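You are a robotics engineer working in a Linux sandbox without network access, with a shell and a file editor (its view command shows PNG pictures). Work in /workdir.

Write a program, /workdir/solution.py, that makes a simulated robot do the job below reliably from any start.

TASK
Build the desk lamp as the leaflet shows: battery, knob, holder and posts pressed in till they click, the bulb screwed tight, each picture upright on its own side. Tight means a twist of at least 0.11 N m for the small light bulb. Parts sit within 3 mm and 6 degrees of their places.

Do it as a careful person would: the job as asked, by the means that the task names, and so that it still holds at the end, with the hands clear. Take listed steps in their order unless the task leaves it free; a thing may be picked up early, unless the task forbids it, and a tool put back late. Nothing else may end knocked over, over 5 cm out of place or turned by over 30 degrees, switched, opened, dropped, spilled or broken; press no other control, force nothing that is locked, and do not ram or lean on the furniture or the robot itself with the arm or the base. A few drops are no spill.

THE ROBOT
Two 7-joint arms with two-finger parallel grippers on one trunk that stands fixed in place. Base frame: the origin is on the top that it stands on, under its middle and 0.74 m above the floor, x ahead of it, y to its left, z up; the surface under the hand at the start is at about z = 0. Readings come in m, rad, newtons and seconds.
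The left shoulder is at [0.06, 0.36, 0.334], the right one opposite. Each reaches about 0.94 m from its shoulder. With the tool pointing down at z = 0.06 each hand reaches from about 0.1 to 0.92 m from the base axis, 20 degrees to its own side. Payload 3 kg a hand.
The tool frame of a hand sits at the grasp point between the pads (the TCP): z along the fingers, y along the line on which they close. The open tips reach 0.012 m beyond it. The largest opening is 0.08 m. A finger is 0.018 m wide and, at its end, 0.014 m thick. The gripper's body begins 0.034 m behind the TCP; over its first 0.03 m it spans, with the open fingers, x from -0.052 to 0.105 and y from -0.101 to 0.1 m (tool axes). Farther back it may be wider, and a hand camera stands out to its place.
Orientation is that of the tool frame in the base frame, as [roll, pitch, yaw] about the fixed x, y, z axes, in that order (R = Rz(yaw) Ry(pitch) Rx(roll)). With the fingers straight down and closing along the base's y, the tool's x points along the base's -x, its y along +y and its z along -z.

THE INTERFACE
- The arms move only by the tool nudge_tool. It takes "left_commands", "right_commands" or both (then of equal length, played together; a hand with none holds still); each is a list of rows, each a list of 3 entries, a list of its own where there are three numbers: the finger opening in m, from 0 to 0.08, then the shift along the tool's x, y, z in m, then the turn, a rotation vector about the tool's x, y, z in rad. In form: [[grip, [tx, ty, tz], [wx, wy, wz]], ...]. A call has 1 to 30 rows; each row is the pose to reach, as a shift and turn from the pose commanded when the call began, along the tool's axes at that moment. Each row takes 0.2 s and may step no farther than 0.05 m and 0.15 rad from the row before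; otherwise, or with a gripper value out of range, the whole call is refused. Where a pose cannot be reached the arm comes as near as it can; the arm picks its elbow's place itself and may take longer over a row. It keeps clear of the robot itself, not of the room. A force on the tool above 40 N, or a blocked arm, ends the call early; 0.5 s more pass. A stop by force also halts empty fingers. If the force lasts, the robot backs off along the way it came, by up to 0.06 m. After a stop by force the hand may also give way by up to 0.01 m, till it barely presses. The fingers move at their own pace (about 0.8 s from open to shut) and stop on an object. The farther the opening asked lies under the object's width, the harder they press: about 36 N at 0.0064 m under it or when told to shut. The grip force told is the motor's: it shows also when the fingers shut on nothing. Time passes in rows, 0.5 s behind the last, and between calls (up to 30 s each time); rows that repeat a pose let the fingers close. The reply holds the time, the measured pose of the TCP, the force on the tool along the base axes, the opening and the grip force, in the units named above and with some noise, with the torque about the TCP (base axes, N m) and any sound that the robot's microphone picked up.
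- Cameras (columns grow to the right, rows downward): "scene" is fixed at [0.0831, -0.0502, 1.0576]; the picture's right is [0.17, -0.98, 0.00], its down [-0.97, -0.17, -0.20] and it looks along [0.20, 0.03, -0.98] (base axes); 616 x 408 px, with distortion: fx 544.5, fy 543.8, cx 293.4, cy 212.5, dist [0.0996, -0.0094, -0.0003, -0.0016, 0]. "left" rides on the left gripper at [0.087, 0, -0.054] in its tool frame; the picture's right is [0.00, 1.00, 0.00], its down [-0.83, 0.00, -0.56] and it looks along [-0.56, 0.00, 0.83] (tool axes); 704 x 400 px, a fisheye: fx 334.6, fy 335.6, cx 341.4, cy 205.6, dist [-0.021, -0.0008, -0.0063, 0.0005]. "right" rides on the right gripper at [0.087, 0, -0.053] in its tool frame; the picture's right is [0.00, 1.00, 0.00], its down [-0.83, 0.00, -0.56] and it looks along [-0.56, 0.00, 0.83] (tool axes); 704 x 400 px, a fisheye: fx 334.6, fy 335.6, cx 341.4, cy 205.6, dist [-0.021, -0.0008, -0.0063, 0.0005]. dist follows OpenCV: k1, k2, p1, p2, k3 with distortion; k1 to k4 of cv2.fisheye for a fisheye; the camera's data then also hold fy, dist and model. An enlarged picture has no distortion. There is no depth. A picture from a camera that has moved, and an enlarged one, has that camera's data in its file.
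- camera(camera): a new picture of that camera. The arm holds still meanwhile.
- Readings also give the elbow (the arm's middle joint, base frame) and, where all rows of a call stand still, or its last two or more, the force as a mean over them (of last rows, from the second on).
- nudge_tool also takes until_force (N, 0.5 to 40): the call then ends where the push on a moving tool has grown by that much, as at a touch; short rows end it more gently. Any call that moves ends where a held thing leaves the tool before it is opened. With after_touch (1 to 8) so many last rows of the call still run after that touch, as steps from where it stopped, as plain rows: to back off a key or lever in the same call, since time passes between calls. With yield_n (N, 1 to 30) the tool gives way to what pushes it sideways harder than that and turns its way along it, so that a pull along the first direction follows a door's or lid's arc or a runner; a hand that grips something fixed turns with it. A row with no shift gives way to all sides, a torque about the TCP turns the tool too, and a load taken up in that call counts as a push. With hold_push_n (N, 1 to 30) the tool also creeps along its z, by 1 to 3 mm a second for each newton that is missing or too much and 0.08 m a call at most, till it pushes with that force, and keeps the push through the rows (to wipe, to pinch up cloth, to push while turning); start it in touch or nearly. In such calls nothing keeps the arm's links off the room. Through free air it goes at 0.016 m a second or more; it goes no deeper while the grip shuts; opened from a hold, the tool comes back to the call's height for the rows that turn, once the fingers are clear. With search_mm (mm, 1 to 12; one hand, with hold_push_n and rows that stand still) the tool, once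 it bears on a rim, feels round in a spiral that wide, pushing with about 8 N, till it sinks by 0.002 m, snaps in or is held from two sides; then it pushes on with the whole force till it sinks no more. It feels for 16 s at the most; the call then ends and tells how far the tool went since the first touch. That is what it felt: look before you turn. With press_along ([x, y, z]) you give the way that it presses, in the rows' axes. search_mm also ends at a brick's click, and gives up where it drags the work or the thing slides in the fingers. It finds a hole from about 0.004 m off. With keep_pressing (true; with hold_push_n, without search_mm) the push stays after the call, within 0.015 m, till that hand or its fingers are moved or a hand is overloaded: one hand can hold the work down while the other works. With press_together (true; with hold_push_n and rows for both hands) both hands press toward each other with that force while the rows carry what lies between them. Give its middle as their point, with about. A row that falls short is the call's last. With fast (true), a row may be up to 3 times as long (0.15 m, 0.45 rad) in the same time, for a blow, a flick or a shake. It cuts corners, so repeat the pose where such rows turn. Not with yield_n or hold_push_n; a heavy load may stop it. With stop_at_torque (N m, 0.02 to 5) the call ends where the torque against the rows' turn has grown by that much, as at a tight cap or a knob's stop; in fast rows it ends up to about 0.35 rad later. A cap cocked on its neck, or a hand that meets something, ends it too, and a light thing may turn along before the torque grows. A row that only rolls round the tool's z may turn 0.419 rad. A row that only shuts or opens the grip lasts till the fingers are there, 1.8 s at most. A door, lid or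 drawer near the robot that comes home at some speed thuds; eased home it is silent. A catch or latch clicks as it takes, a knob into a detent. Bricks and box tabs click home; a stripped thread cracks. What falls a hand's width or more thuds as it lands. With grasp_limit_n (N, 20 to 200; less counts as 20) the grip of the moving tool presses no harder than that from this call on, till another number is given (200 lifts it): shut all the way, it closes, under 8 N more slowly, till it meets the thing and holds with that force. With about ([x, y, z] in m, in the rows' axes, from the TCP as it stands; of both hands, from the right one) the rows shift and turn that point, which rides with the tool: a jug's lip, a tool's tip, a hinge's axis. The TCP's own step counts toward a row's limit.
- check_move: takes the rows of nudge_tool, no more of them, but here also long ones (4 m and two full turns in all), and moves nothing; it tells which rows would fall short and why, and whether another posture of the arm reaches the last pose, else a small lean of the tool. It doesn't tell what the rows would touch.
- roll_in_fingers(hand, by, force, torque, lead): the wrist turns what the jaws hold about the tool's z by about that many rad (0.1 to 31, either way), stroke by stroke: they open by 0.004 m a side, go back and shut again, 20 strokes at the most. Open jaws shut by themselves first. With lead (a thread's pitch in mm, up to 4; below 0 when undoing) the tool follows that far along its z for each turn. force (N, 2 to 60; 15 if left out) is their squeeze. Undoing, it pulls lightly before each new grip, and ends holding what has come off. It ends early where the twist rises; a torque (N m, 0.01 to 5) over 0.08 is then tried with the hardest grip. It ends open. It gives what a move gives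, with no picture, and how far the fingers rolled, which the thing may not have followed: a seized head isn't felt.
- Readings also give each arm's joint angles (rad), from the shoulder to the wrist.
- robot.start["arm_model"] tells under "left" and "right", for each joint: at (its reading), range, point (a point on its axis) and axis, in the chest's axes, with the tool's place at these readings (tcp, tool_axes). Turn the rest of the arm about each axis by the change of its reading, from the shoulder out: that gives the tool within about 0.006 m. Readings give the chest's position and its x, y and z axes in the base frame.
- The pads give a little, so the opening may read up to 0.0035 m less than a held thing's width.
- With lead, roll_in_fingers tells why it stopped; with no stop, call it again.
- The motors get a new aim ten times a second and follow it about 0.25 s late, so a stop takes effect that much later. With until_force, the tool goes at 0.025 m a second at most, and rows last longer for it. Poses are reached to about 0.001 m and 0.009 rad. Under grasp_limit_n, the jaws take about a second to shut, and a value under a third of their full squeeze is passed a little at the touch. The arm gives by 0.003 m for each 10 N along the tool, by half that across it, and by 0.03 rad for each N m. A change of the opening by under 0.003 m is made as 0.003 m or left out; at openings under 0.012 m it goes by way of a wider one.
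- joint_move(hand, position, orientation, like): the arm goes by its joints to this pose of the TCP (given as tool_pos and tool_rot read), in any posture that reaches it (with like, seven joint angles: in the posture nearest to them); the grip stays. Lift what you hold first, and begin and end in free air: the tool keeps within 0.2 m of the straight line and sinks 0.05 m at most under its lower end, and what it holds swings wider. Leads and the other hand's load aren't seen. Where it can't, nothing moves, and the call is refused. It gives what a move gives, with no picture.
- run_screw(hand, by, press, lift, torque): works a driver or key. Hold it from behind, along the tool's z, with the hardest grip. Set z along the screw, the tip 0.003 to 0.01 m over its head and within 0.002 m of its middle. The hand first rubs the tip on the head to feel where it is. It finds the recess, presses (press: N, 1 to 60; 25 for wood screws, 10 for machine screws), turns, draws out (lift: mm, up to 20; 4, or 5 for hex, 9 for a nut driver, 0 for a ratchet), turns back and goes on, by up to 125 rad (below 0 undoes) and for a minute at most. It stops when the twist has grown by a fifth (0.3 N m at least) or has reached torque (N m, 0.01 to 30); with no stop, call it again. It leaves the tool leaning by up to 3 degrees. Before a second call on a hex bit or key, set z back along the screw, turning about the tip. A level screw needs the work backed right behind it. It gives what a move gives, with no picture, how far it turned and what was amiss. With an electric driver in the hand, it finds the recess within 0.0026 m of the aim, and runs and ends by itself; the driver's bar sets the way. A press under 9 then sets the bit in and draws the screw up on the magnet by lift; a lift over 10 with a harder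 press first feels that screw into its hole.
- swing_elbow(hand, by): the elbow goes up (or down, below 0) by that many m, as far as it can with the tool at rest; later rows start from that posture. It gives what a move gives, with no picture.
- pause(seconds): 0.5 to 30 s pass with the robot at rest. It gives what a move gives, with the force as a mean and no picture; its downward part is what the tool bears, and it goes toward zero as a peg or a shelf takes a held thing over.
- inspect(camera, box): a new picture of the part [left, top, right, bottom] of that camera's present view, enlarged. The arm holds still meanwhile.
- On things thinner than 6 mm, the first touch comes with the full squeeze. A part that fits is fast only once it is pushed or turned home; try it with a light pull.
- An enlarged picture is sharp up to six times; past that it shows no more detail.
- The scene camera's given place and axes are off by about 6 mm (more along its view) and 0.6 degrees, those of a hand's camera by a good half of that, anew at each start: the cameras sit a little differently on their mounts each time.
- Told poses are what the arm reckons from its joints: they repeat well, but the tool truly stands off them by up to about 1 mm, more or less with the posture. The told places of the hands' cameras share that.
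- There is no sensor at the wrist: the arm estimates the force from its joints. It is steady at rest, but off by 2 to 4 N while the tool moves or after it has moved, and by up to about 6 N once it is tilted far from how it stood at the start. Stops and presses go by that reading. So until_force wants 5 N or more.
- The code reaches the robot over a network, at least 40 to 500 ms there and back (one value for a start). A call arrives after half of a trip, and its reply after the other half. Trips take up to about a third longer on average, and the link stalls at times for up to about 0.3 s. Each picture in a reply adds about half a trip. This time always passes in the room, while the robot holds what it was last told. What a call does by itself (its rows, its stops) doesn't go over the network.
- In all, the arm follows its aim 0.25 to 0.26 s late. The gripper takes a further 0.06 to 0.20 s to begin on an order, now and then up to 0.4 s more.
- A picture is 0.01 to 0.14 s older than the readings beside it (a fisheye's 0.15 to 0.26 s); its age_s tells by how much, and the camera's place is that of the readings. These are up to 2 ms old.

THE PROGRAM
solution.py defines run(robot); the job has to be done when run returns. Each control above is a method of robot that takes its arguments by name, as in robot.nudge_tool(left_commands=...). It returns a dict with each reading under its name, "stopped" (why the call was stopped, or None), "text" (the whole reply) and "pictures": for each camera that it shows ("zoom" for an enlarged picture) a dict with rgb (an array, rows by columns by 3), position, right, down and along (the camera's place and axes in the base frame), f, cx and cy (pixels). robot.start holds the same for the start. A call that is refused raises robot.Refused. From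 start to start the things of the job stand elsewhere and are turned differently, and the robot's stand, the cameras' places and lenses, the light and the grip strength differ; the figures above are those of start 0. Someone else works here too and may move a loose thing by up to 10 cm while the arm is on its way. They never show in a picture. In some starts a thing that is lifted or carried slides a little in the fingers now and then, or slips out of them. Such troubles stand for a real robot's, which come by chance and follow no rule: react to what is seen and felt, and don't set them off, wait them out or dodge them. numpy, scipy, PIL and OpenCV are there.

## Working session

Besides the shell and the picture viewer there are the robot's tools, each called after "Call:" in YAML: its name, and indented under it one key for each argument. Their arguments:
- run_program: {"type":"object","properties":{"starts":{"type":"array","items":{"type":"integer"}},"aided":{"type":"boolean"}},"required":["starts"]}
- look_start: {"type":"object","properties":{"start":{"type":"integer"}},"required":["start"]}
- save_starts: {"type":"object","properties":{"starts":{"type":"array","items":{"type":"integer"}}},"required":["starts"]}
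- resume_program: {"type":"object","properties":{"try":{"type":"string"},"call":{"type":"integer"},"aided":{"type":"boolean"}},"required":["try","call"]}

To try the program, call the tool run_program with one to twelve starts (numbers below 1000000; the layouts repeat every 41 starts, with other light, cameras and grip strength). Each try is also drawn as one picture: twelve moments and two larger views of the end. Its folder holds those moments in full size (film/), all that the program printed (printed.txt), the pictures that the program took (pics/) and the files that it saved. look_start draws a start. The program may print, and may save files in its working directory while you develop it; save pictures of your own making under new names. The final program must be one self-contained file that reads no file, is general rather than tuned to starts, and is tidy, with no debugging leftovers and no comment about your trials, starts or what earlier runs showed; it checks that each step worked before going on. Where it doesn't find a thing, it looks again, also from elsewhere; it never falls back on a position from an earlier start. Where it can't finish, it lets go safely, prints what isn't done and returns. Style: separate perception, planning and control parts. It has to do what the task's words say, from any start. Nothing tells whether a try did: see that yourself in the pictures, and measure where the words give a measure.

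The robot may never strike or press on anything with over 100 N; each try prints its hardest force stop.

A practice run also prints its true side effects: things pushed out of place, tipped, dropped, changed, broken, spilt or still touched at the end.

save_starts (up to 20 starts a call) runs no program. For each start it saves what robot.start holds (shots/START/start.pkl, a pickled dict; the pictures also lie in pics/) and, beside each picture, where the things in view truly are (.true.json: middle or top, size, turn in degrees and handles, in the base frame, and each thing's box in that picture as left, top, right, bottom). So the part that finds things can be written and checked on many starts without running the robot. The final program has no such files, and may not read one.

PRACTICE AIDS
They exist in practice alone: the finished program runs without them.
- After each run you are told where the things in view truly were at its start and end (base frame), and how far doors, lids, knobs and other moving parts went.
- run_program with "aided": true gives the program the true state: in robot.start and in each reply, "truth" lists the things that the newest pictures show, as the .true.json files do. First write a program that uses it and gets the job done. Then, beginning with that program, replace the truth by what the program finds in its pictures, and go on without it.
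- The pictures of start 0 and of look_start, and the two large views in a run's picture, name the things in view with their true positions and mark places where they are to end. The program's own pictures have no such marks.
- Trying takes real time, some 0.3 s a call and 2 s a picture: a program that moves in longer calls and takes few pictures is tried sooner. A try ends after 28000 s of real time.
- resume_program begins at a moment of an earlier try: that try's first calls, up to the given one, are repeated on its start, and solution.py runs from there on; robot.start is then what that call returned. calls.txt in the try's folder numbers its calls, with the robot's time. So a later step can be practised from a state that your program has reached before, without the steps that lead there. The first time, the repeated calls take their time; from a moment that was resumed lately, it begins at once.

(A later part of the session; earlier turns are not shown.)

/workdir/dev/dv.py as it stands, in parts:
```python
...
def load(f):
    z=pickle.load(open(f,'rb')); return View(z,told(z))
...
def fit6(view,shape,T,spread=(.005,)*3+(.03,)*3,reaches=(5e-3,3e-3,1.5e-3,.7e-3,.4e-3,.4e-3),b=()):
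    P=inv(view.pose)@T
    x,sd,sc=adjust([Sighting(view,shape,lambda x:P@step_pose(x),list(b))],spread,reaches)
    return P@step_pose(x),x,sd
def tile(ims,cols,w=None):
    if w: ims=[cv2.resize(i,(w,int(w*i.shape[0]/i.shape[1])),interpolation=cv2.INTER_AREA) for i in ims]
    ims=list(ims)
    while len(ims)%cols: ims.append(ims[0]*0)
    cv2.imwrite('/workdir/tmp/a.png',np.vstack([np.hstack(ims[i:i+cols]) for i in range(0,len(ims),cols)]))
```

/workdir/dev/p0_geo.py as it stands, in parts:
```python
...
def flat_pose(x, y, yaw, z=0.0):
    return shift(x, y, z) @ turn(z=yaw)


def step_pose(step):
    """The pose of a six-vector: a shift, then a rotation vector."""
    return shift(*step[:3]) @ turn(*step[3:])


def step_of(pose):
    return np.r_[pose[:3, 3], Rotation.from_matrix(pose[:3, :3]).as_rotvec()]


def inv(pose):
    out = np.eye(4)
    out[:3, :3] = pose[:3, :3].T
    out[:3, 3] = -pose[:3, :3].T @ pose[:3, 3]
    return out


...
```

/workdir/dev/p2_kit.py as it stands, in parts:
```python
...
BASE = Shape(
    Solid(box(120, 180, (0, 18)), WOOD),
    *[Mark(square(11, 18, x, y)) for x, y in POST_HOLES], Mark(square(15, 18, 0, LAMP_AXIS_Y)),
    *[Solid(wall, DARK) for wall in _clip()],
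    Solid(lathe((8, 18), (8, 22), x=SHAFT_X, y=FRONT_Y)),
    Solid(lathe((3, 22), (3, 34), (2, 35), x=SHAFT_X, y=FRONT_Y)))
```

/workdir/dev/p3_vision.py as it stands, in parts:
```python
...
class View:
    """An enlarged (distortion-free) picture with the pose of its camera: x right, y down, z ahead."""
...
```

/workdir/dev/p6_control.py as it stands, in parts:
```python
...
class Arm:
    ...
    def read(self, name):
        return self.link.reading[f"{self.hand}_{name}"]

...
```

```bash
cd /workdir; cat dev/p5_plan.py dev/p6_control.py dev/x_collect.py dev/x_flag.py
```

```text
# ======================================================================================
# Planning: the robot's body, the room it has, postures and routes
# ======================================================================================

def spheres(first, last, radius, count):
    """A row of spheres (x, y, z, radius) from one point to another, given in mm."""
    return np.c_[np.linspace(first, last, count), np.full(count, radius)] * MM


def finger_spheres(opening):
    one = np.vstack([spheres((x, y, 7), (x, y, -6), 5, 3) for x in (-4.2, 4.2) for y in (5, 9)]
                    + [spheres((x, 15, -14), (x, 21, -33), 7, 4) for x in (-4, 4)])
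    one[:, 1] += opening / 2
    return np.vstack([one, one * (1, -1, 1, 1)])


PALM_SPHERES = np.vstack(
    [spheres((x, -91, -47), (x, 91, -47), 14, 15) for x in (-7, 7)]
    + [spheres((0, -83, z), (0, 83, z), 24, 9) for z in (-62, -84)]
    + [spheres((-41, y, -60), (-41, y, -79), 14, 3) for y in (-6, 6)]
    + [spheres((88, y, -55), (95, y, -62), 21, 2) for y in (-3, 3)]
    + [spheres((30, 0, -94), (72, 0, -71), 10, 5), spheres((0, -76, -122), (0, 76, -122), 30, 7),
       spheres((0, 0, -135), (0, 0, -240), 50, 5)])


def hand_spheres(opening, load=None):
    """The hand in its tool frame; `load` is the shape that it holds and that shape's pose in the tool."""
    parts = [finger_spheres(opening), PALM_SPHERES]
    for corners in load[0].bulk if load else ():
        low, high = corners.min(0), corners.max(0)
        radius = (high - low).min() / 2
        grid = [np.linspace(a + radius, b - radius, 1 + math.ceil((b - a - 2 * radius) / max(radius, 0.012) - 1e-6))
                for a, b in zip(low, high)]
        centres = apply(load[1], np.stack(np.meshgrid(*grid), -1).reshape(-1, 3))
        parts.append(np.c_[centres, np.full(len(centres), 1.2 * radius)])
    return np.vstack(parts)


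def carry(poses, balls):
    """Spheres given in a frame, for each of that frame's poses: n x spheres x 4."""
    centres = balls[:, :3] @ poses[:, :3, :3].transpose(0, 2, 1) + poses[:, None, :3, 3]
    return np.concatenate([centres, np.broadcast_to(balls[:, 3:], centres.shape[:2] + (1,))], 2)


def room_to_boxes(balls, boxes, enough=0.05):
    """For each set of spheres the least distance to the boxes (pose, corners), up to `enough`."""
    flat = balls.reshape(-1, 4)
    low, high = flat[:, :3] - flat[:, 3:] - enough, flat[:, :3] + flat[:, 3:] + enough
    room = np.full(len(flat), enough)
    for pose, corners in boxes:
        placed = apply(pose, corners)
        near = np.flatnonzero(low[:, 2] < placed[:, 2].max())
        near = near[((low[near] < placed.max(0)) & (high[near] > placed.min(0))).all(1)]
        local = apply(inv(pose), flat[near, :3])
        beyond = np.maximum(corners.min(0) - local, local - corners.max(0))
        distance = np.linalg.norm(np.maximum(beyond, 0), axis=1) + np.minimum(beyond.max(1), 0)
        room[near] = np.minimum(room[near], distance - flat[near, 3])
    return room.reshape(balls.shape[:2]).min(1)


def room_between(a, b):
    """For each pair of sets of spheres (or one set against many) the least distance."""
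    square = ((a[..., :3] ** 2).sum(-1)[..., None] + (b[..., :3] ** 2).sum(-1)[..., None, :]
              - 2 * a[..., :3] @ np.swapaxes(b[..., :3], -1, -2))
    return (np.sqrt(np.maximum(square, 0)) - a[..., 3:] - b[..., None, :, 3]).min((-1, -2))


class Chain:
    """Kinematics and bulk of one arm, from the model that the robot tells."""

    ELBOW_ROLLS = (0.0, 0.5, -0.5, 1.0, -1.0)
    JOINT_MARGIN = 0.07

    def __init__(self, start, hand):
        model = start["arm_model"][hand]
        chest = np.array(start["chest position"])
        self.at = np.array(model["at"])
        self.low, self.high = np.array(model["range"]).T
        self.points = np.array(model["point"]) + chest
        self.axes = unit(np.array(model["axis"]))
        self.tool = shift(*(np.array(model["tcp"]) + chest))
        self.tool[:3, :3] = Rotation.from_matrix(np.array(model["tool_axes"]).T).as_matrix()
        self.cross = np.cross(np.eye(3), self.axes[:, None, :])
        self.shoulder = self.points[0]
        self.link_of, self.balls = self._link_spheres()

    def _link_spheres(self):
        point, axis = self.points, self.axes
        inward = -np.sign(self.shoulder[1]) * axis[5]
        upper = unit(point[2] - point[1])
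        fore = axis[4] * np.sign(axis[4] @ (point[4] - point[3]))
        knee = point[4] - fore * (fore @ (point[4] - point[3]))
        rows = [(0, point[1] - 0.065 * axis[1], point[1] + 0.065 * axis[1], 0.07, 3),
                (1, point[1] + 0.08 * upper, point[2] - 0.05 * upper, 0.072, 3),
                (2, point[3] - 0.055 * axis[3], point[3] + 0.055 * axis[3], 0.074, 3),
                (3, knee + 0.04 * fore, knee + 0.19 * fore, 0.074, 3),
                (4, point[4] - 0.17 * fore + 0.045 * inward, point[4] + 0.085 * inward, 0.06, 4),
                (4, point[4] - 0.005 * inward, point[4] + 0.03 * inward, 0.066, 2)]
        return (np.concatenate([np.full(count, link) for link, _, _, _, count in rows]),
                np.vstack([np.c_[np.linspace(a, b, count), np.full(count, r)] for _, a, b, r, count in rows]))

    def links(self, q):
        """How each of the seven links is displaced at the postures q (n x 7): n x 7 x 4 x 4."""
        angle = (np.atleast_2d(q) - self.at)[..., None, None]
        rot = np.eye(3) + np.sin(angle) * self.cross + (1 - np.cos(angle)) * (self.cross @ self.cross)
        out = np.zeros(angle.shape[:2] + (4, 4))
        out[..., :3, :3] = rot
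        out[..., :3, 3] = self.points - (rot @ self.points[..., None])[..., 0]
        out[..., 3, 3] = 1
        for j in range(1, 7):
            out[:, j] = out[:, j - 1] @ out[:, j]
        return out

    def tool_at(self, q):
        return self.links(q)[:, 6] @ self.tool

    def spheres_at(self, q):
        links = self.links(q)[:, self.link_of]
        centres = (links[..., :3, :3] @ self.balls[:, :3, None])[..., 0] + links[..., :3, 3]
        return np.concatenate([centres, np.broadcast_to(self.balls[:, 3:], centres.shape[:2] + (1,))], 2)

    def solve(self, goals, seeds):
        """Postures for the tool poses, from the seeds and with their third joints kept; and which are valid."""
        q = np.array(np.broadcast_to(seeds, (len(goals), 7)))
        low, high = self.low + self.JOINT_MARGIN, self.high - self.JOINT_MARGIN
        todo = np.arange(len(q))
        for _ in range(25):
            links = self.links(q[todo])
            tool = links[:, 6] @ self.tool
            rot = Rotation.from_matrix(goals[todo, :3, :3] @ tool[:, :3, :3].transpose(0, 2, 1)).as_rotvec()
            miss = np.c_[goals[todo, :3, 3] - tool[:, :3, 3], 0.3 * rot]
            axes = (links[..., :3, :3] @ self.axes[..., None])[..., 0]
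            points = (links[..., :3, :3] @ self.points[..., None])[..., 0] + links[..., :3, 3]
            jac = np.concatenate([np.cross(axes, tool[:, None, :3, 3] - points), 0.3 * axes], 2)
            jac[:, 2] = 0
            step = (jac @ np.linalg.solve(jac.transpose(0, 2, 1) @ jac + 1e-4 * np.eye(6), miss[..., None]))[..., 0]
            q[todo] += step * np.minimum(1, 0.5 / (np.abs(step).max(1, keepdims=True) + 1e-9))
            q[:, :6] = np.clip(q[:, :6], low[:6], high[:6])
            todo = todo[np.linalg.norm(miss, axis=1) > 3e-4]
            if not len(todo):
                break
        valid = np.ones(len(q), bool)
        valid[todo] = False
        return q, valid

    def follow(self, paths, roll):
        """Postures along short tool paths (n x k x 4 x 4) with the given third joint; and which are valid."""
        away = paths[:, 0, :3, 3] - 0.2 * paths[:, 0, :3, 2] - self.shoulder
        q = np.tile([0.0, -0.1, roll, 2.3, 0.0, 0.95, 0.0], (len(paths), 1))
        q[:, 0] = self.axes[0, 2] * np.arctan2(away[:, 1], away[:, 0]) - 0.8 * roll
        twist = self.tool_at(q)[:, :3, :3].transpose(0, 2, 1) @ paths[:, 0, :3, :3]
        q[:, 6] = (self.axes[6] @ self.tool[:3, 2]) * np.arctan2(twist[:, 1, 0] - twist[:, 0, 1],
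                                                                 twist[:, 0, 0] + twist[:, 1, 1])
        postures, valid = np.zeros(paths.shape[:2] + (7,)), np.ones(len(paths), bool)
        middle = (self.low[6] + self.high[6]) / 2
        for k in range(paths.shape[1]):
            if valid.any():
                q[valid], valid[valid] = self.solve(paths[valid, k], q[valid])
            if k == 0:
                q[:, 6] = middle + (q[:, 6] - middle + math.pi) % (2 * math.pi) - math.pi
            postures[:, k] = q
        valid &= (np.abs(postures[..., 6] - middle) < self.high[6] - middle - 2 * self.JOINT_MARGIN).all(1)
        return postures, valid & (np.abs(np.diff(postures, axis=1)).max((1, 2), initial=0) < 0.9)

    def strain(self, q):
        """How awkward postures are: near the joints' ends, or with the elbow or wrist rolled."""
        to_end = np.minimum(q - self.low, self.high - q)
        return np.maximum(0, 1 - to_end / 0.4).sum(-1) + 0.5 * np.abs(q[..., 2]) + 0.15 * np.abs(q[..., 4])


@dataclass
class Thing:
    shape: Shape
    pose: np.ndarray


class World:
    """Where things are believed to be, by name, and the bounds of the work top."""

    def __init__(self, shoulders):
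        self.things = {}
        self.right_wall, self.back_wall = -0.52, 0.75
        self.mounts = [box((-100, 45), 110, (0, 130)), box((-300, -25), 80, (0, 900)), box((-250, 60), 260, (780, 1000))]
        self.mounts += [b + (x / MM, y / MM, 0) for x, y, _ in shoulders
                        for b in (box((-160, 72), 190, (0, 25)), box((-150, 66), 150, (0, 150)), box(120, 120, (0, 300)))]

    def walls(self):
        return [(np.eye(4), box(4, (self.right_wall - 1, self.right_wall), 4)),
                (np.eye(4), box((self.back_wall, self.back_wall + 1), 4, 4))]

    def boxes(self, skip=()):
        return (self.walls() + [(np.eye(4), b * MM) for b in self.mounts]
                + [(t.pose, b) for name, t in self.things.items() if name not in skip for b in t.shape.bulk])


class Planner:
    """Judges tool poses and postures for one arm against the world and the other arm."""

    TABLE_GAP = 1.2 * MM

    def __init__(self, world, chains):
        self.world, self.chains = world, chains
        self.homes = {hand: chain.follow((shift(0.33, 0.95 * chain.shoulder[1], 0.47) @ FINGERS_DOWN)[None, None], 0.0)[0][0, 0]
                      for hand, chain in chains.items()}

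    def hand_room(self, poses, balls, skip=()):
        """The room round a hand at tool poses; below zero where it meets a thing or the table."""
        placed = carry(poses, balls)
        height = (placed[..., 2] - 1.15 * placed[..., 3]).min(1) - self.TABLE_GAP + 0.75 * MM
        return np.where(height < 0, height, room_to_boxes(placed, self.world.boxes(skip)))

    def body(self, hand, q, balls):
        chain = self.chains[hand]
        return np.concatenate([chain.spheres_at(q), carry(chain.tool_at(q), balls)], 1)

    def arm_room(self, hand, q, other):
        """The room round an arm's links and wrist; `other` is the other arm's spheres, or None."""
        chain = self.chains[hand]
        body = self.body(hand, q, PALM_SPHERES[::2])
        links = body[:, :len(chain.balls)]
        room = np.minimum(room_to_boxes(links[:, chain.link_of >= 2], self.world.boxes()),
                          room_to_boxes(links, self.world.walls()))
        room = np.minimum(room, (links[..., 2] - links[..., 3]).min(1))
        room = np.minimum(room, room_between(body[:, len(chain.balls) - 2:], links[:, chain.link_of <= 1]))
        return room if other is None else np.minimum(room, room_between(body, other) - 0.01)

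    def postures(self, hand, paths, other=None):
        """The best postures along each short tool path, and their cost (infinite where there are none)."""
        chain = self.chains[hand]
        best, cost = np.zeros(paths.shape[:2] + (7,)), np.full(len(paths), np.inf)
        for roll in chain.ELBOW_ROLLS:
            todo = np.flatnonzero(cost > 0.5 * abs(roll) + 0.3)
            if not len(todo):
                break
            q, valid = chain.follow(paths[todo], roll)
            todo, q = todo[valid], q[valid]
            if len(todo):
                room = self.arm_room(hand, q.reshape(-1, 7), other).reshape(q.shape[:2]).min(1)
                price = np.where(room > 0.004, chain.strain(q).max(1) + np.maximum(0, 1 - room / 0.03), np.inf)
                better = price < cost[todo]
                best[todo[better]], cost[todo[better]] = q[better], price[better]
        return best, cost

    def route(self, hand, start, goal, balls, other, skip=()):
        """Postures to pass through from start to goal, each leg straight in the joints; None if none is free."""
        chain = self.chains[hand]

        def room(q):
            placed = carry(chain.tool_at(q), balls)
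            around = np.minimum(room_to_boxes(placed, self.world.boxes(skip)), (placed[..., 2] - placed[..., 3]).min(1))
            return np.minimum(np.minimum(around, room_between(placed, other)), self.arm_room(hand, q, other) + 0.015)

        def free(a, b):
            q = np.linspace(a, b, 3 + int(np.abs((b - a) * (1, 1, 1, 1, 0.6, 0.6, 0.3)).max() / 0.025))
            wanted = np.full(len(q), 0.025)
            for end, had in zip((start, goal), at_ends):
                wanted = np.minimum(wanted, had - 0.002 + 0.04 * np.abs(q - end).max(1))
            return (room(q) > wanted).all()

        def lifted(q, by):
            raised, valid = chain.solve(shift(z=by)[None] @ chain.tool_at(q), q)
            return [raised[0]] if valid[0] and chain.low[6] < raised[0, 6] < chain.high[6] else []

        at_ends = room(np.array([start, goal]))
        home = self.homes[hand]
        vias = [[]]
        for by in (0.06, 0.13, 0.22):
            first, last = lifted(start, by), lifted(goal, by)
            vias += [first, last, first + last]
        vias += [[home], first + [home] + last]
        scatter = np.random.default_rng(0).normal(size=(60, 7)) * (0.5, 0.4, 0.3, 0.4, 0.5, 0.4, 0.6)
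        for k, via in enumerate(np.clip((start + goal + home) / 3 + scatter, chain.low + 0.2, chain.high - 0.2)):
            vias.append([via] if k % 2 else lifted(start, 0.06) + [via] + lifted(goal, 0.06))
        for via in vias:
            stops = [start, *via, goal]
            if all(free(a, b) for a, b in zip(stops, stops[1:])):
                return stops[1:]
        return None


# ======================================================================================
# Control: moving the arms and taking pictures
# ======================================================================================

class Setback(Exception):
    """A step didn't work; it may be tried again."""


class Link:
    """The connection to the robot, with its latest readings."""

    def __init__(self, robot):
        self.robot, self.reading = robot, robot.start
        self.at_rest = True

    def act(self, control, **arguments):
        try:
            self.reading = getattr(self.robot, control)(**arguments)
        except self.robot.Refused as refusal:
            raise Setback(f"{control} was refused: {refusal}") from refusal
        self.at_rest = control == "pause"
        return self.reading

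    def rest(self):
        if not self.at_rest:
            self.act("pause", seconds=0.5)


class Arm:
    """One arm. `aim` is the tool pose last commanded, from which the robot counts its rows."""

    WIDE = 0.08

    def __init__(self, link, hand, chain):
        self.link, self.hand, self.chain = link, hand, chain
        self.aim, self.grip = self.pose, self.WIDE

    def read(self, name):
        return self.link.reading[f"{self.hand}_{name}"]

    @property
    def pose(self):
        pose = shift(*self.read("tool_pos"))
        pose[:3, :3] = Rotation.from_euler("xyz", self.read("tool_rot")).as_matrix()
        return pose

    @property
    def joints(self):
        return np.array(self.read("joint angles"))

    @property
    def width(self):
        return self.read("grip_width")

    def play(self, poses, **options):
        """Runs the tool through the poses, one row each; returns the reply."""
        for first in range(0, len(poses), 30):
            batch = poses[first:first + 30]
            steps = [step_of(inv(self.aim) @ pose) for pose in batch]
            rows = [[self.grip, step[:3].tolist(), step[3:].tolist()] for step in steps]
            reply = self.link.act("nudge_tool", **{f"{self.hand}_commands": rows}, **options)
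            self.aim = self.pose if reply["stopped"] else batch[-1]
            if reply["stopped"]:
                break
        return reply

    def line(self, goal, step, start=None):
        start = self.aim if start is None else start
        move = step_of(inv(start) @ goal)
        count = max(1, math.ceil(np.linalg.norm(move[:3]) / step), math.ceil(np.linalg.norm(move[3:]) / 0.1))
        return [start @ step_pose(move * k / count) for k in range(1, count + 1)]

    def glide(self, goal, step=0.025, **options):
        return self.play(self.line(goal, step), **options)

    def set_grip(self, opening, **options):
        self.grip = float(np.clip(opening, 0, self.WIDE))
        return self.play([self.aim], **options)

    def swing(self, stops):
        """Goes by the joints through the postures, in legs short enough to stay on the planned way."""
        for stop in stops:
            start = self.joints
            legs = math.ceil(np.abs((stop - start) * (1, 1, 1, 1, 0.7, 0.7, 0.3)).max() / 0.9)
            for q in np.linspace(start, stop, legs + 1)[1:]:
                goal = self.chain.tool_at(q)[0]
                reply = self.link.act("joint_move", hand=self.hand, position=goal[:3, 3].tolist(), like=q.tolist(),
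                                      orientation=Rotation.from_matrix(goal[:3, :3]).as_euler("xyz").tolist())
                self.aim = self.pose if reply["stopped"] else goal
                if reply["stopped"]:
                    raise Setback(reply["stopped"])


class Eye:
    """A hand's camera. `mount` is its pose in the tool frame, put right by calibration."""

    def __init__(self, link, arm):
        self.link, self.arm = link, arm
        self.lens = link.robot.start["pictures"][arm.hand]
        self.told_mount = inv(arm.pose) @ self.told_pose(self.lens)
        self.mount = self.told_mount

    @staticmethod
    def told_pose(picture):
        pose = shift(*picture["position"])
        pose[:3, :3] = Rotation.from_matrix(np.c_[picture["right"], picture["down"], picture["along"]]).as_matrix()
        return pose

    def box_round(self, points, margin):
        """The part of the fisheye picture that shows the points (camera frame), with a margin in px."""
        lens, across = self.lens, np.linalg.norm(points[:, :2], axis=1, keepdims=True)
        angle = np.arctan2(across, points[:, 2:])
        bent = angle * (1 + sum(k * angle ** (2 * n + 2) for n, k in enumerate(lens["dist"])))
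        pixels = points[:, :2] / np.maximum(across, 1e-9) * bent * (lens["f"], lens["fy"]) + (lens["cx"], lens["cy"])
        size = np.array(lens["rgb"].shape[1::-1])
        low = np.clip(pixels.min(0) - margin, size * (0.15, 0), size * (0.85, 1) - 60)
        high = np.clip(pixels.max(0) + margin, low + 60, size * (0.85, 1))
        return [int(v) for v in (*low, *high)]

    def snap(self, points=None, margin=12):
        """A view of the given points of the room, or a wide one."""
        self.link.rest()
        tool = self.arm.pose
        seen = box(1.4, 1.4, (1, 1)) if points is None else apply(inv(tool @ self.mount), points)
        picture = self.link.robot.inspect(camera=self.arm.hand, box=self.box_round(seen, margin))["pictures"]["zoom"]
        view = View(picture, tool @ self.mount)
        view.tool, view.told = tool, self.told_pose(picture)
        return view
import pickle
def camera_pose(target,dist,azim,off):
    return shift(*target)@turn(z=azim)@turn(y=-off)@shift(z=dist)@FINGERS_DOWN@turn(z=math.pi/2)
def run(robot):
    np.set_printoptions(precision=3,suppress=True,linewidth=160)
    link=Link(robot); C={h:Chain(robot.start,h) for h in HANDS}; A={h:Arm(link,h,C[h]) for h in HANDS}; E={h:Eye(link,A[h]) for h in HANDS}
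    W=World([c.shoulder for c in C.values()]); P=Planner(W,C)
    for h in HANDS: A[h].glide(shift(-.05,0,.42-A[h].pose[2,3])@A[h].aim,.045)
    W.things['all']=Thing(Shape(Solid(box((100,600),1100,(0,140))),bulk=[box((100,600),1100,(0,140)),box((600,800),1100,(0,270))]),np.eye(4))
    T={}
    def note(r):
        for t in r.get('truth') or []: T[t['name']+('' if 'post' not in t['name'] else str(t['centre']))]=t
    note(robot.start)
    def other(h): o=OTHER[h]; return P.body(o,A[o].joints,hand_spheres(.08))[0]
    def goq(h,q):
        r=P.route(h,A[h].joints,q,hand_spheres(.08),other(h))
        if r is None: print('no route'); return False
        A[h].swing(r); return True
    def go(h,cam):
        tool=cam@inv(E[h].mount)
        q,c=P.postures(h,tool[None,None],other(h))
        if not np.isfinite(c[0]) or P.hand_room(tool[None],hand_spheres(.08))[0]<.005: print('no',h,c); return False
        return goq(h,q[0,0])
    out=[]
    def snap(h,name,pts=None):
        v=E[h].snap(pts); out.append(dict(name=name,hand=h,rgb=v.rgb,f=v.f,cx=v.centre[0],cy=v.centre[1],tool=v.tool,told=v.told,mount=E[h].told_mount,width=A[h].width))
    for h in HANDS: goq(h,P.homes[h])
    for h,ys in (('right',(-.25,-.05)),('left',(.33,.1))):
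        for y,off in zip(ys,(0,.2)):
            if go(h,camera_pose((.33+off*.5,y,0),.55,0,off)): snap(h,'survey')
        note(robot.camera(camera=h))
        b=T['lamp base']; B=flat_pose(*b['centre'][:2],math.radians(b['yaw']))
        az0=-.9 if h=='left' else .9
        for az,off,d in [(0,.6,.30),(-1.3,.6,.30),(1.3,.6,.3),(0,0,.3),(2.4,.5,.33),(-2.4,.3,.38)]:
            if go(h,camera_pose(B[:3,3],d,az0+az,off)): snap(h,'base',apply(B,BASE.corners))
        if CLOSE:
            for n,t in T.items():
                if (t['centre'][1]>.1)!=(h=='left') or n in('lamp base','lamp leaflet') or ('post' in n and 'post' in ''.join(o['name'] for o in out)) or 'tree' in n or 'star' in n: continue
                c=np.array(t['centre']); r=max(t['size'])/2+.005
                for az,off in [(0,.7),(1.6,.7),(-1.6,.7),(2.8,.6),(0,0)]:
                    if go(h,camera_pose(c,.33,az,off)): snap(h,n,c+box(2*r,2*r,t['size'][2])*.8)
        goq(h,P.homes[h])
    pickle.dump((out,T),open('views.pkl','wb'))
CLOSE=True
```

```bash
cd /workdir; cat > tmp/t.py <<'E'
exec(open('/workdir/dev/dv.py').read())
out,T=pickle.load(open('runs/007_start12/views.pkl','rb'))
for i,o in enumerate(out): print(i,o['name'],o['hand'],round(o['f']),o['rgb'].shape)
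for n,t in T.items(): print(n,t)
ims=[]
for i,o in enumerate(out):
    im=np.clip(o['rgb'][...,::-1]*1.5,0,255).astype('u1').copy(); im=cv2.resize(im,(704,704)); cv2.putText(im,str(i),(10,60),0,2,(0,255,255),4); ims.append(im)
tile(ims,8,240)
E
python3 tmp/t.py
```

```text
0 survey right 452 (704, 704, 3)
1 survey right 452 (704, 704, 3)
2 base right 758 (704, 704, 3)
3 base right 857 (704, 704, 3)
4 base right 756 (704, 704, 3)
5 base right 730 (704, 704, 3)
6 base right 1007 (704, 704, 3)
7 corner post[0.313, -0.138, 0.072] right 1270 (704, 704, 3)
8 corner post[0.313, -0.138, 0.072] right 1111 (704, 704, 3)
9 corner post[0.313, -0.138, 0.072] right 1455 (704, 704, 3)
10 bulb holder right 2626 (704, 704, 3)
11 small light bulb right 2331 (704, 704, 3)
12 lamp battery right 2626 (704, 704, 3)
13 lamp battery right 2626 (704, 704, 3)
14 lamp battery right 2626 (704, 704, 3)
15 lamp battery right 2626 (704, 704, 3)
16 dimmer knob right 2626 (704, 704, 3)
17 dimmer knob right 2626 (704, 704, 3)
18 dimmer knob right 2626 (704, 704, 3)
19 dimmer knob right 2626 (704, 704, 3)
20 survey left 452 (704, 704, 3)
21 survey left 452 (704, 704, 3)
22 base left 755 (704, 704, 3)
23 base left 758 (704, 704, 3)
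24 base left 859 (704, 704, 3)
25 base left 735 (704, 704, 3)
26 base left 1097 (704, 704, 3)
27 blue rocket panel left 1491 (704, 704, 3)
28 blue rocket panel left 1480 (704, 704, 3)
29 blue rocket panel left 1302 (704, 704, 3)
30 blue rocket panel left 1720 (704, 704, 3)
31 red heart panel left 1470 (704, 704, 3)
32 red heart panel left 1478 (704, 704, 3)
33 red heart panel left 1301 (704, 704, 3)
34 red heart panel left 1709 (704, 704, 3)
35 lamp roof left 1768 (704, 704, 3)
36 lamp roof left 1901 (704, 704, 3)
37 panel stand left 542 (704, 704, 3)
38 panel stand left 545 (704, 704, 3)
39 panel stand left 737 (704, 704, 3)
lamp base {'name': 'lamp base', 'centre': [0.357, 0.023, 0.018], 'size': [0.12, 0.18, 0.035], 'yaw': -89.0, 'tilt': 0, 'foot_top_z': [0.0, 0.035]}
green tree panel {'name': 'green tree panel', 'centre': [0.397, 0.411, 0.059], 'size': [0.071, 0.003, 0.109], 'yaw': -71.0, 'tilt': 1, 'foot_top_z': [0.004, 0.113]}
blue rocket panel {'name': 'blue rocket panel', 'centre': [0.45, 0.256, 0.059], 'size': [0.071, 0.003, 0.109], 'yaw': -71.0, 'tilt': 1, 'foot_top_z': [0.004, 0.113]}
yellow star panel {'name': 'yellow star panel', 'centre': [0.476, 0.178, 0.059], 'size': [0.071, 0.003, 0.109], 'yaw': -71.0, 'tilt': 1, 'foot_top_z': [0.004, 0.113]}
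red heart panel {'name': 'red heart panel', 'centre': [0.421, 0.333, 0.059], 'size': [0.071, 0.003, 0.109], 'yaw': -71.0, 'tilt': 1, 'foot_top_z': [0.004, 0.113]}
lamp roof {'name': 'lamp roof', 'centre': [0.112, 0.18, 0.012], 'size': [0.108, 0.108, 0.024], 'yaw': -89.0, 'tilt': 0, 'foot_top_z': [0.0, 0.024]}
corner post[0.313, -0.138, 0.072] {'name': 'corner post', 'centre': [0.313, -0.138, 0.072], 'size': [0.016, 0.016, 0.13], 'yaw': -83.0, 'tilt': 0, 'foot_top_z': [0.007, 0.137]}
corner post[0.32, -0.19, 0.072] {'name': 'corner post', 'centre': [0.32, -0.19, 0.072], 'size': [0.016, 0.016, 0.13], 'yaw': -83.0, 'tilt': 0, 'foot_top_z': [0.007, 0.137]}
corner post[0.327, -0.241, 0.072] {'name': 'corner post', 'centre': [0.327, -0.241, 0.072], 'size': [0.016, 0.016, 0.13], 'yaw': -83.0, 'tilt': 0, 'foot_top_z': [0.007, 0.137]}
corner post[0.333, -0.293, 0.072] {'name': 'corner post', 'centre': [0.333, -0.293, 0.072], 'size': [0.016, 0.016, 0.13], 'yaw': -83.0, 'tilt': 0, 'foot_top_z': [0.007, 0.137]}
bulb holder {'name': 'bulb holder', 'centre': [0.493, -0.157, 0.014], 'size': [0.028, 0.028, 0.037], 'yaw': -25.0, 'tilt': 90, 'foot_top_z': [0.0, 0.028]}
small light bulb {'name': 'small light bulb', 'centre': [0.508, -0.03, 0.014], 'size': [0.035, 0.035, 0.061], 'yaw': -29.0, 'tilt': 75, 'foot_top_z': [-0.013, 0.041]}
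lamp battery {'name': 'lamp battery', 'centre': [0.204, 0.085, 0.009], 'size': [0.048, 0.026, 0.017], 'yaw': 10.0, 'tilt': 0, 'foot_top_z': [0.0, 0.017]}
dimmer knob {'name': 'dimmer knob', 'centre': [0.222, 0.017, 0.009], 'size': [0.023, 0.023, 0.017], 'yaw': 151.0, 'tilt': 0, 'foot_top_z': [0.0, 0.017]}
lamp leaflet {'name': 'lamp leaflet', 'centre': [0.667, 0.0, 0.133], 'size': [0.42, 0.193, 0.265], 'yaw': -90.0, 'tilt': 0, 'foot_top_z': [0.0, 0.265]}
panel stand {'name': 'panel stand', 'centre': [0.435, 0.294, 0.01], 'size': [0.332, 0.06, 0.02], 'yaw': -71.0, 'tilt': 0, 'foot_top_z': [0.0, 0.02]}
```

View /workdir/tmp/a.png

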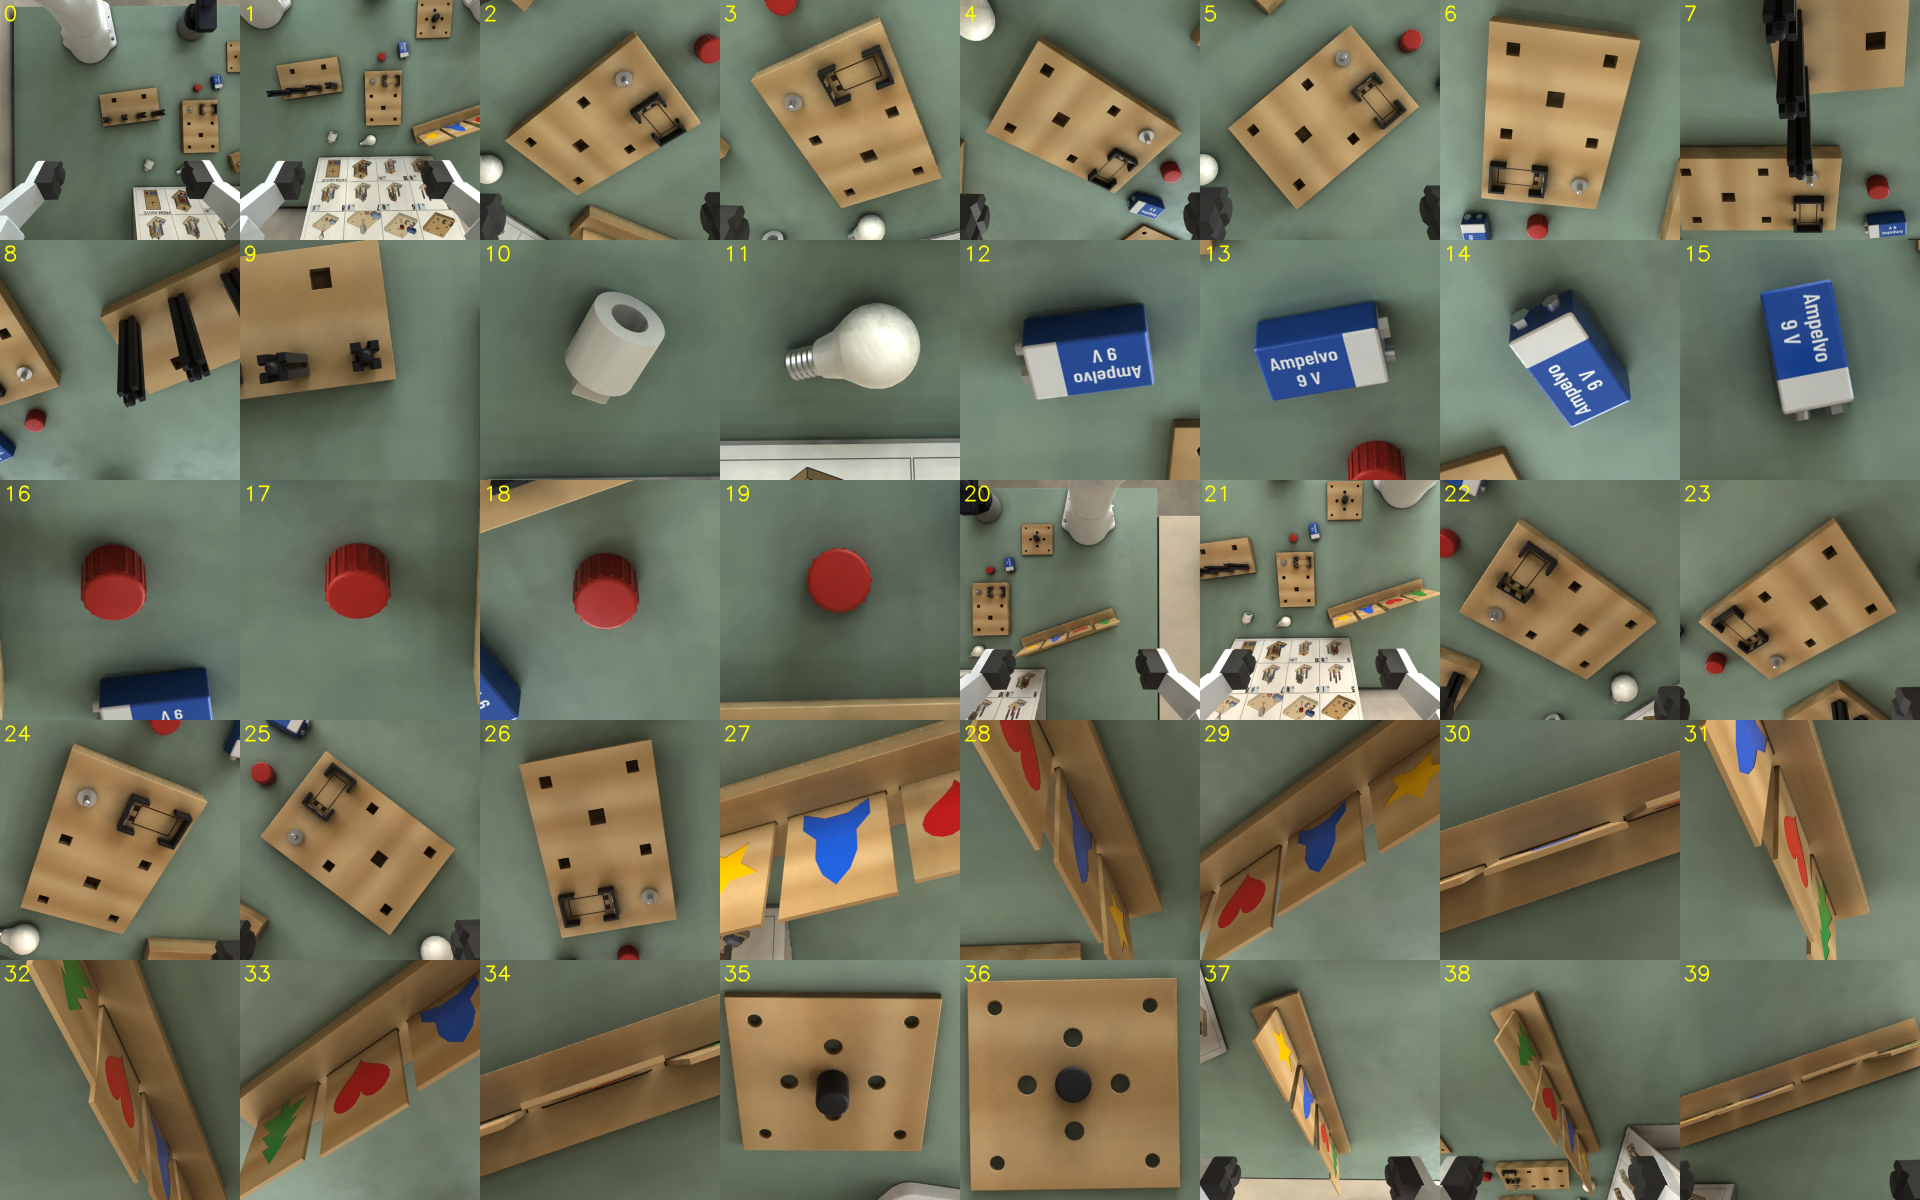

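```bash
cd /workdir; cat > tmp/t.py <<'E'
exec(open('/workdir/dev/dv.py').read())
from scipy.optimize import least_squares
out,T=pickle.load(open('runs/007_start12/views.pkl','rb'))
b=T['lamp base']; B=flat_pose(*b['centre'][:2],math.radians(b['yaw']))
data=[]
for i,o in enumerate(out):
    if o['name']!='base': continue
    v=View(o,o['told'])
    P,x,sd=fit6(v,BASE,B,(.01,)*3+(.03,)*3,reaches=(8e-3,5e-3,3e-3,1.5e-3,.7e-3,.4e-3,.4e-3))
    print(i,o['hand'],x*1e3,sd*1e3, 'mount',step_of(inv(o['mount'])@inv(o['tool'])@o['told'])*1e3)
    data.append((o,P))
pickle.dump([(dict((k,o[k]) for k in('hand','tool','told','mount')),P) for o,P in data],open('tmp/cal12.pkl','wb'))
for mode in('tool','told'):
  for joint in (0,1):
    def res(x):
        r=[]
        for o,P in data:
            k=0 if o['hand']=='left' else 1
            cam=(o['tool']@o['mount'] if mode=='tool' else o['told'])@step_pose(x[6*k:6*k+6])
            Bk=B@step_pose(x[12+6*k*(1-joint):18+6*k*(1-joint)])
            d=step_of(inv(Bk)@cam@P); r.append(d*(1,1,1,.15,.15,.15))
        return np.r_[np.concatenate(r)*1e3,x*1e-1]
    s=least_squares(res,np.zeros(24))
    print(mode,joint,'rms',np.sqrt(np.mean(s.fun[:-24]**2))); print(s.x.reshape(4,6)*1e3); print(s.fun[:-24].reshape(-1,6))
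E
python3 tmp/t.py
```

```text
2 right [ 0.45 -3.63 -0.34  1.1  -3.35  9.66] [0.18 0.12 0.3  2.93 3.35 1.55] mount [-0.17  0.17  0.33  1.56 -0.78 -0.3 ]
3 right [-3.83 -2.38 -0.52 -1.05  2.8  10.15] [0.1  0.14 0.24 2.24 3.09 1.19] mount [ 0.05 -0.36 -0.13  0.44  0.99  1.66]
4 right [ 2.5  -0.12 -1.21  6.73  1.76  9.95] [0.18 0.13 0.29 3.31 3.4  1.74] mount [-0.79  0.2   0.53  3.11 -1.66  0.86]
5 right [ 0.68 -4.34  1.67 -3.53 -1.48  9.88] [0.08 0.08 0.21 4.71 5.79 1.1 ] mount [-0.07  0.2   0.29  0.34 -0.26  0.87]
6 right [-0.1   3.72 -0.56  6.74  4.    9.74] [0.07 0.13 0.25 2.33 4.24 1.1 ] mount [-1.45 -0.36  0.11  3.58  0.07  2.05]
22 left [ 1.79 -1.81  5.42  3.69 -1.78  4.84] [0.18 0.12 0.29 2.7  3.32 1.58] mount [ 0.36 -0.35 -0.48 -0.19  0.34 -0.68]
23 left [-2.52 -1.64  5.02 -2.35 -1.08  3.92] [0.18 0.13 0.3  3.02 3.41 1.64] mount [-0.2  -0.74 -0.59  1.68  0.86  1.51]
24 left [3.31 2.29 5.27 4.27 0.43 4.43] [0.1  0.15 0.25 2.17 3.44 1.17] mount [-0.27  0.3   0.12  0.57 -0.53 -1.51]
25 left [ 2.86 -0.6   5.27  2.33 -4.59  4.92] [0.08 0.08 0.21 4.76 5.86 1.11] mount [ 0.47 -0.56 -0.25 -0.1   2.01 -0.47]
26 left [-3.6   1.02  5.15 -2.85  1.89  4.75] [0.09 0.12 0.31 3.62 5.58 1.16] mount [-0.73 -0.62 -0.67  2.32  0.55  0.16]
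tool 0 rms 0.14765896994412187
[[ 2.44 -0.47  2.08  4.92  2.65 -3.32]
 [-1.91  2.62 -0.48 -2.51 -1.31  6.94]
 [ 0.24  0.35  2.49 -0.3   1.08  8.28]
 [-0.37 -0.64  2.22  0.68  2.2   4.32]]
[[ 0.02  0.1   0.17  0.03 -0.02 -0.14]
 [ 0.15 -0.04 -0.25  0.22  0.06  0.03]
 [-0.01 -0.26 -0.27 -0.03  0.31  0.12]
 [-0.11  0.03  0.21 -0.24 -0.33 -0.08]
 [-0.04  0.18  0.13  0.03 -0.02  0.07]
 [-0.04  0.1  -0.13  0.18  0.22  0.  ]
 [-0.09 -0.02 -0.08 -0.16  0.18  0.1 ]
 [-0.11  0.06 -0.02 -0.01 -0.11 -0.08]
 [ 0.19 -0.08  0.45  0.01 -0.19 -0.08]
 [ 0.05 -0.05 -0.21 -0.03 -0.09  0.06]]
tool 1 rms 0.26663599344112043
[[ 2.44 -0.75  2.1   4.61  2.21 -1.93]
 [-2.53  2.78 -0.68 -2.11  0.04  4.84]
 [-0.07 -0.14  2.4   0.11  1.59  6.8 ]
 [ 0.    0.    0.    0.    0.    0.  ]]
[[-0.09 -0.27  0.17  0.09  0.02 -0.14]
 [ 0.02 -0.71 -0.25  0.24  0.16  0.03]
 [-0.39 -0.53 -0.27  0.1   0.36  0.12]
 [-0.3  -0.27  0.22 -0.35 -0.15 -0.14]
 [-0.54 -0.28  0.13  0.17  0.05  0.07]
 [ 0.24  0.38 -0.16  0.2   0.14  0.02]
 [ 0.03  0.44 -0.11 -0.2   0.03  0.11]
 [ 0.38  0.46 -0.05 -0.05 -0.11 -0.07]
 [ 0.43  0.18  0.52 -0.07 -0.35 -0.06]
 [ 0.23  0.6  -0.19 -0.13 -0.16  0.07]]
told 0 rms 0.16204057242954267
[[ 3.08 -0.1   2.2   3.67  1.29 -0.75]
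 [-1.16  2.69 -0.28 -4.61 -1.94  6.61]
 [-0.09  1.18  2.78  0.94  0.4   5.75]
 [-1.16 -0.27  1.83  2.42  2.3   3.27]]
[[ 0.2   0.03  0.35 -0.   -0.11 -0.03]
 [ 0.2   0.16  0.19  0.25  0.09  0.05]
 [ 0.02 -0.25 -0.51 -0.01  0.3   0.02]
 [-0.21 -0.13  0.1  -0.23 -0.22 -0.  ]
 [-0.22  0.2  -0.13 -0.01 -0.06 -0.04]
 [-0.01 -0.08  0.14  0.16  0.17  0.06]
 [-0.12 -0.22 -0.25 -0.08  0.16 -0.07]
 [ 0.08  0.09 -0.   -0.05 -0.11  0.  ]
 [-0.1   0.25  0.29  0.03 -0.19 -0.01]
 [ 0.14 -0.04 -0.17 -0.05 -0.02  0.02]]
told 1 rms 0.3828155692317725
[[ 2.94 -0.66  2.49  3.17  1.12  0.08]
 [-1.84  3.03 -0.78 -3.99 -0.82  5.23]
 [-0.63  0.47  2.35  1.59  1.21  4.95]
 [ 0.    0.    0.    0.    0.    0.  ]]
[[ 0.02 -0.55  0.33  0.04 -0.01 -0.01]
 [-0.08 -0.88  0.17  0.29  0.31  0.06]
 [-0.56 -0.62 -0.53  0.15  0.38  0.03]
 [-0.62 -0.52  0.09 -0.29 -0.02 -0.05]
 [-1.06 -0.45 -0.15  0.22  0.07 -0.03]
 [ 0.51  0.36  0.1   0.14  0.02  0.07]
 [ 0.16  0.44 -0.29 -0.19 -0.05 -0.07]
 [ 0.87  0.69 -0.04 -0.09 -0.16  0.01]
 [ 0.23  0.55  0.44 -0.05 -0.39 -0.02]
 [ 0.53  0.98 -0.12 -0.23 -0.14  0.01]]
```

```bash
cd /workdir; ls runs/003_start0/*.pkl runs/004_start0/*.pkl | xargs -n1 basename | tr '\n' ' '; cat > tmp/t.py <<'E'
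exec(open('/workdir/dev/dv.py').read())
out,T=pickle.load(open('runs/007_start12/views.pkl','rb'))
def g(im,gam=.55): return (255*(im[...,::-1]/255.)**gam).astype('u1')
tile([g(out[i]['rgb']) for i in (7,8,9,10,11,14)],3,640)
E
python3 tmp/t.py
```

```text
base_obl.pkl base_top.pkl bulb_obl.pkl bulb_top.pkl clip_obl.pkl clip_top.pkl holder_obl.pkl holder_top.pkl hole_top.pkl knob_obl.pkl knob_top.pkl panel_obl.pkl panel_top.pkl post_foot.pkl post_obl.pkl post_top.pkl roof_obl.pkl roof_top.pkl shaft_obl.pkl shaft_top.pkl stand_top.pkl x.pkl bat_a.pkl fin_a.pkl fin_b.pkl fin_front.pkl fin_front30.pkl fin_obl.pkl fin_own.pkl fin_side.pkl hand_front.pkl hand_side.pkl 
```

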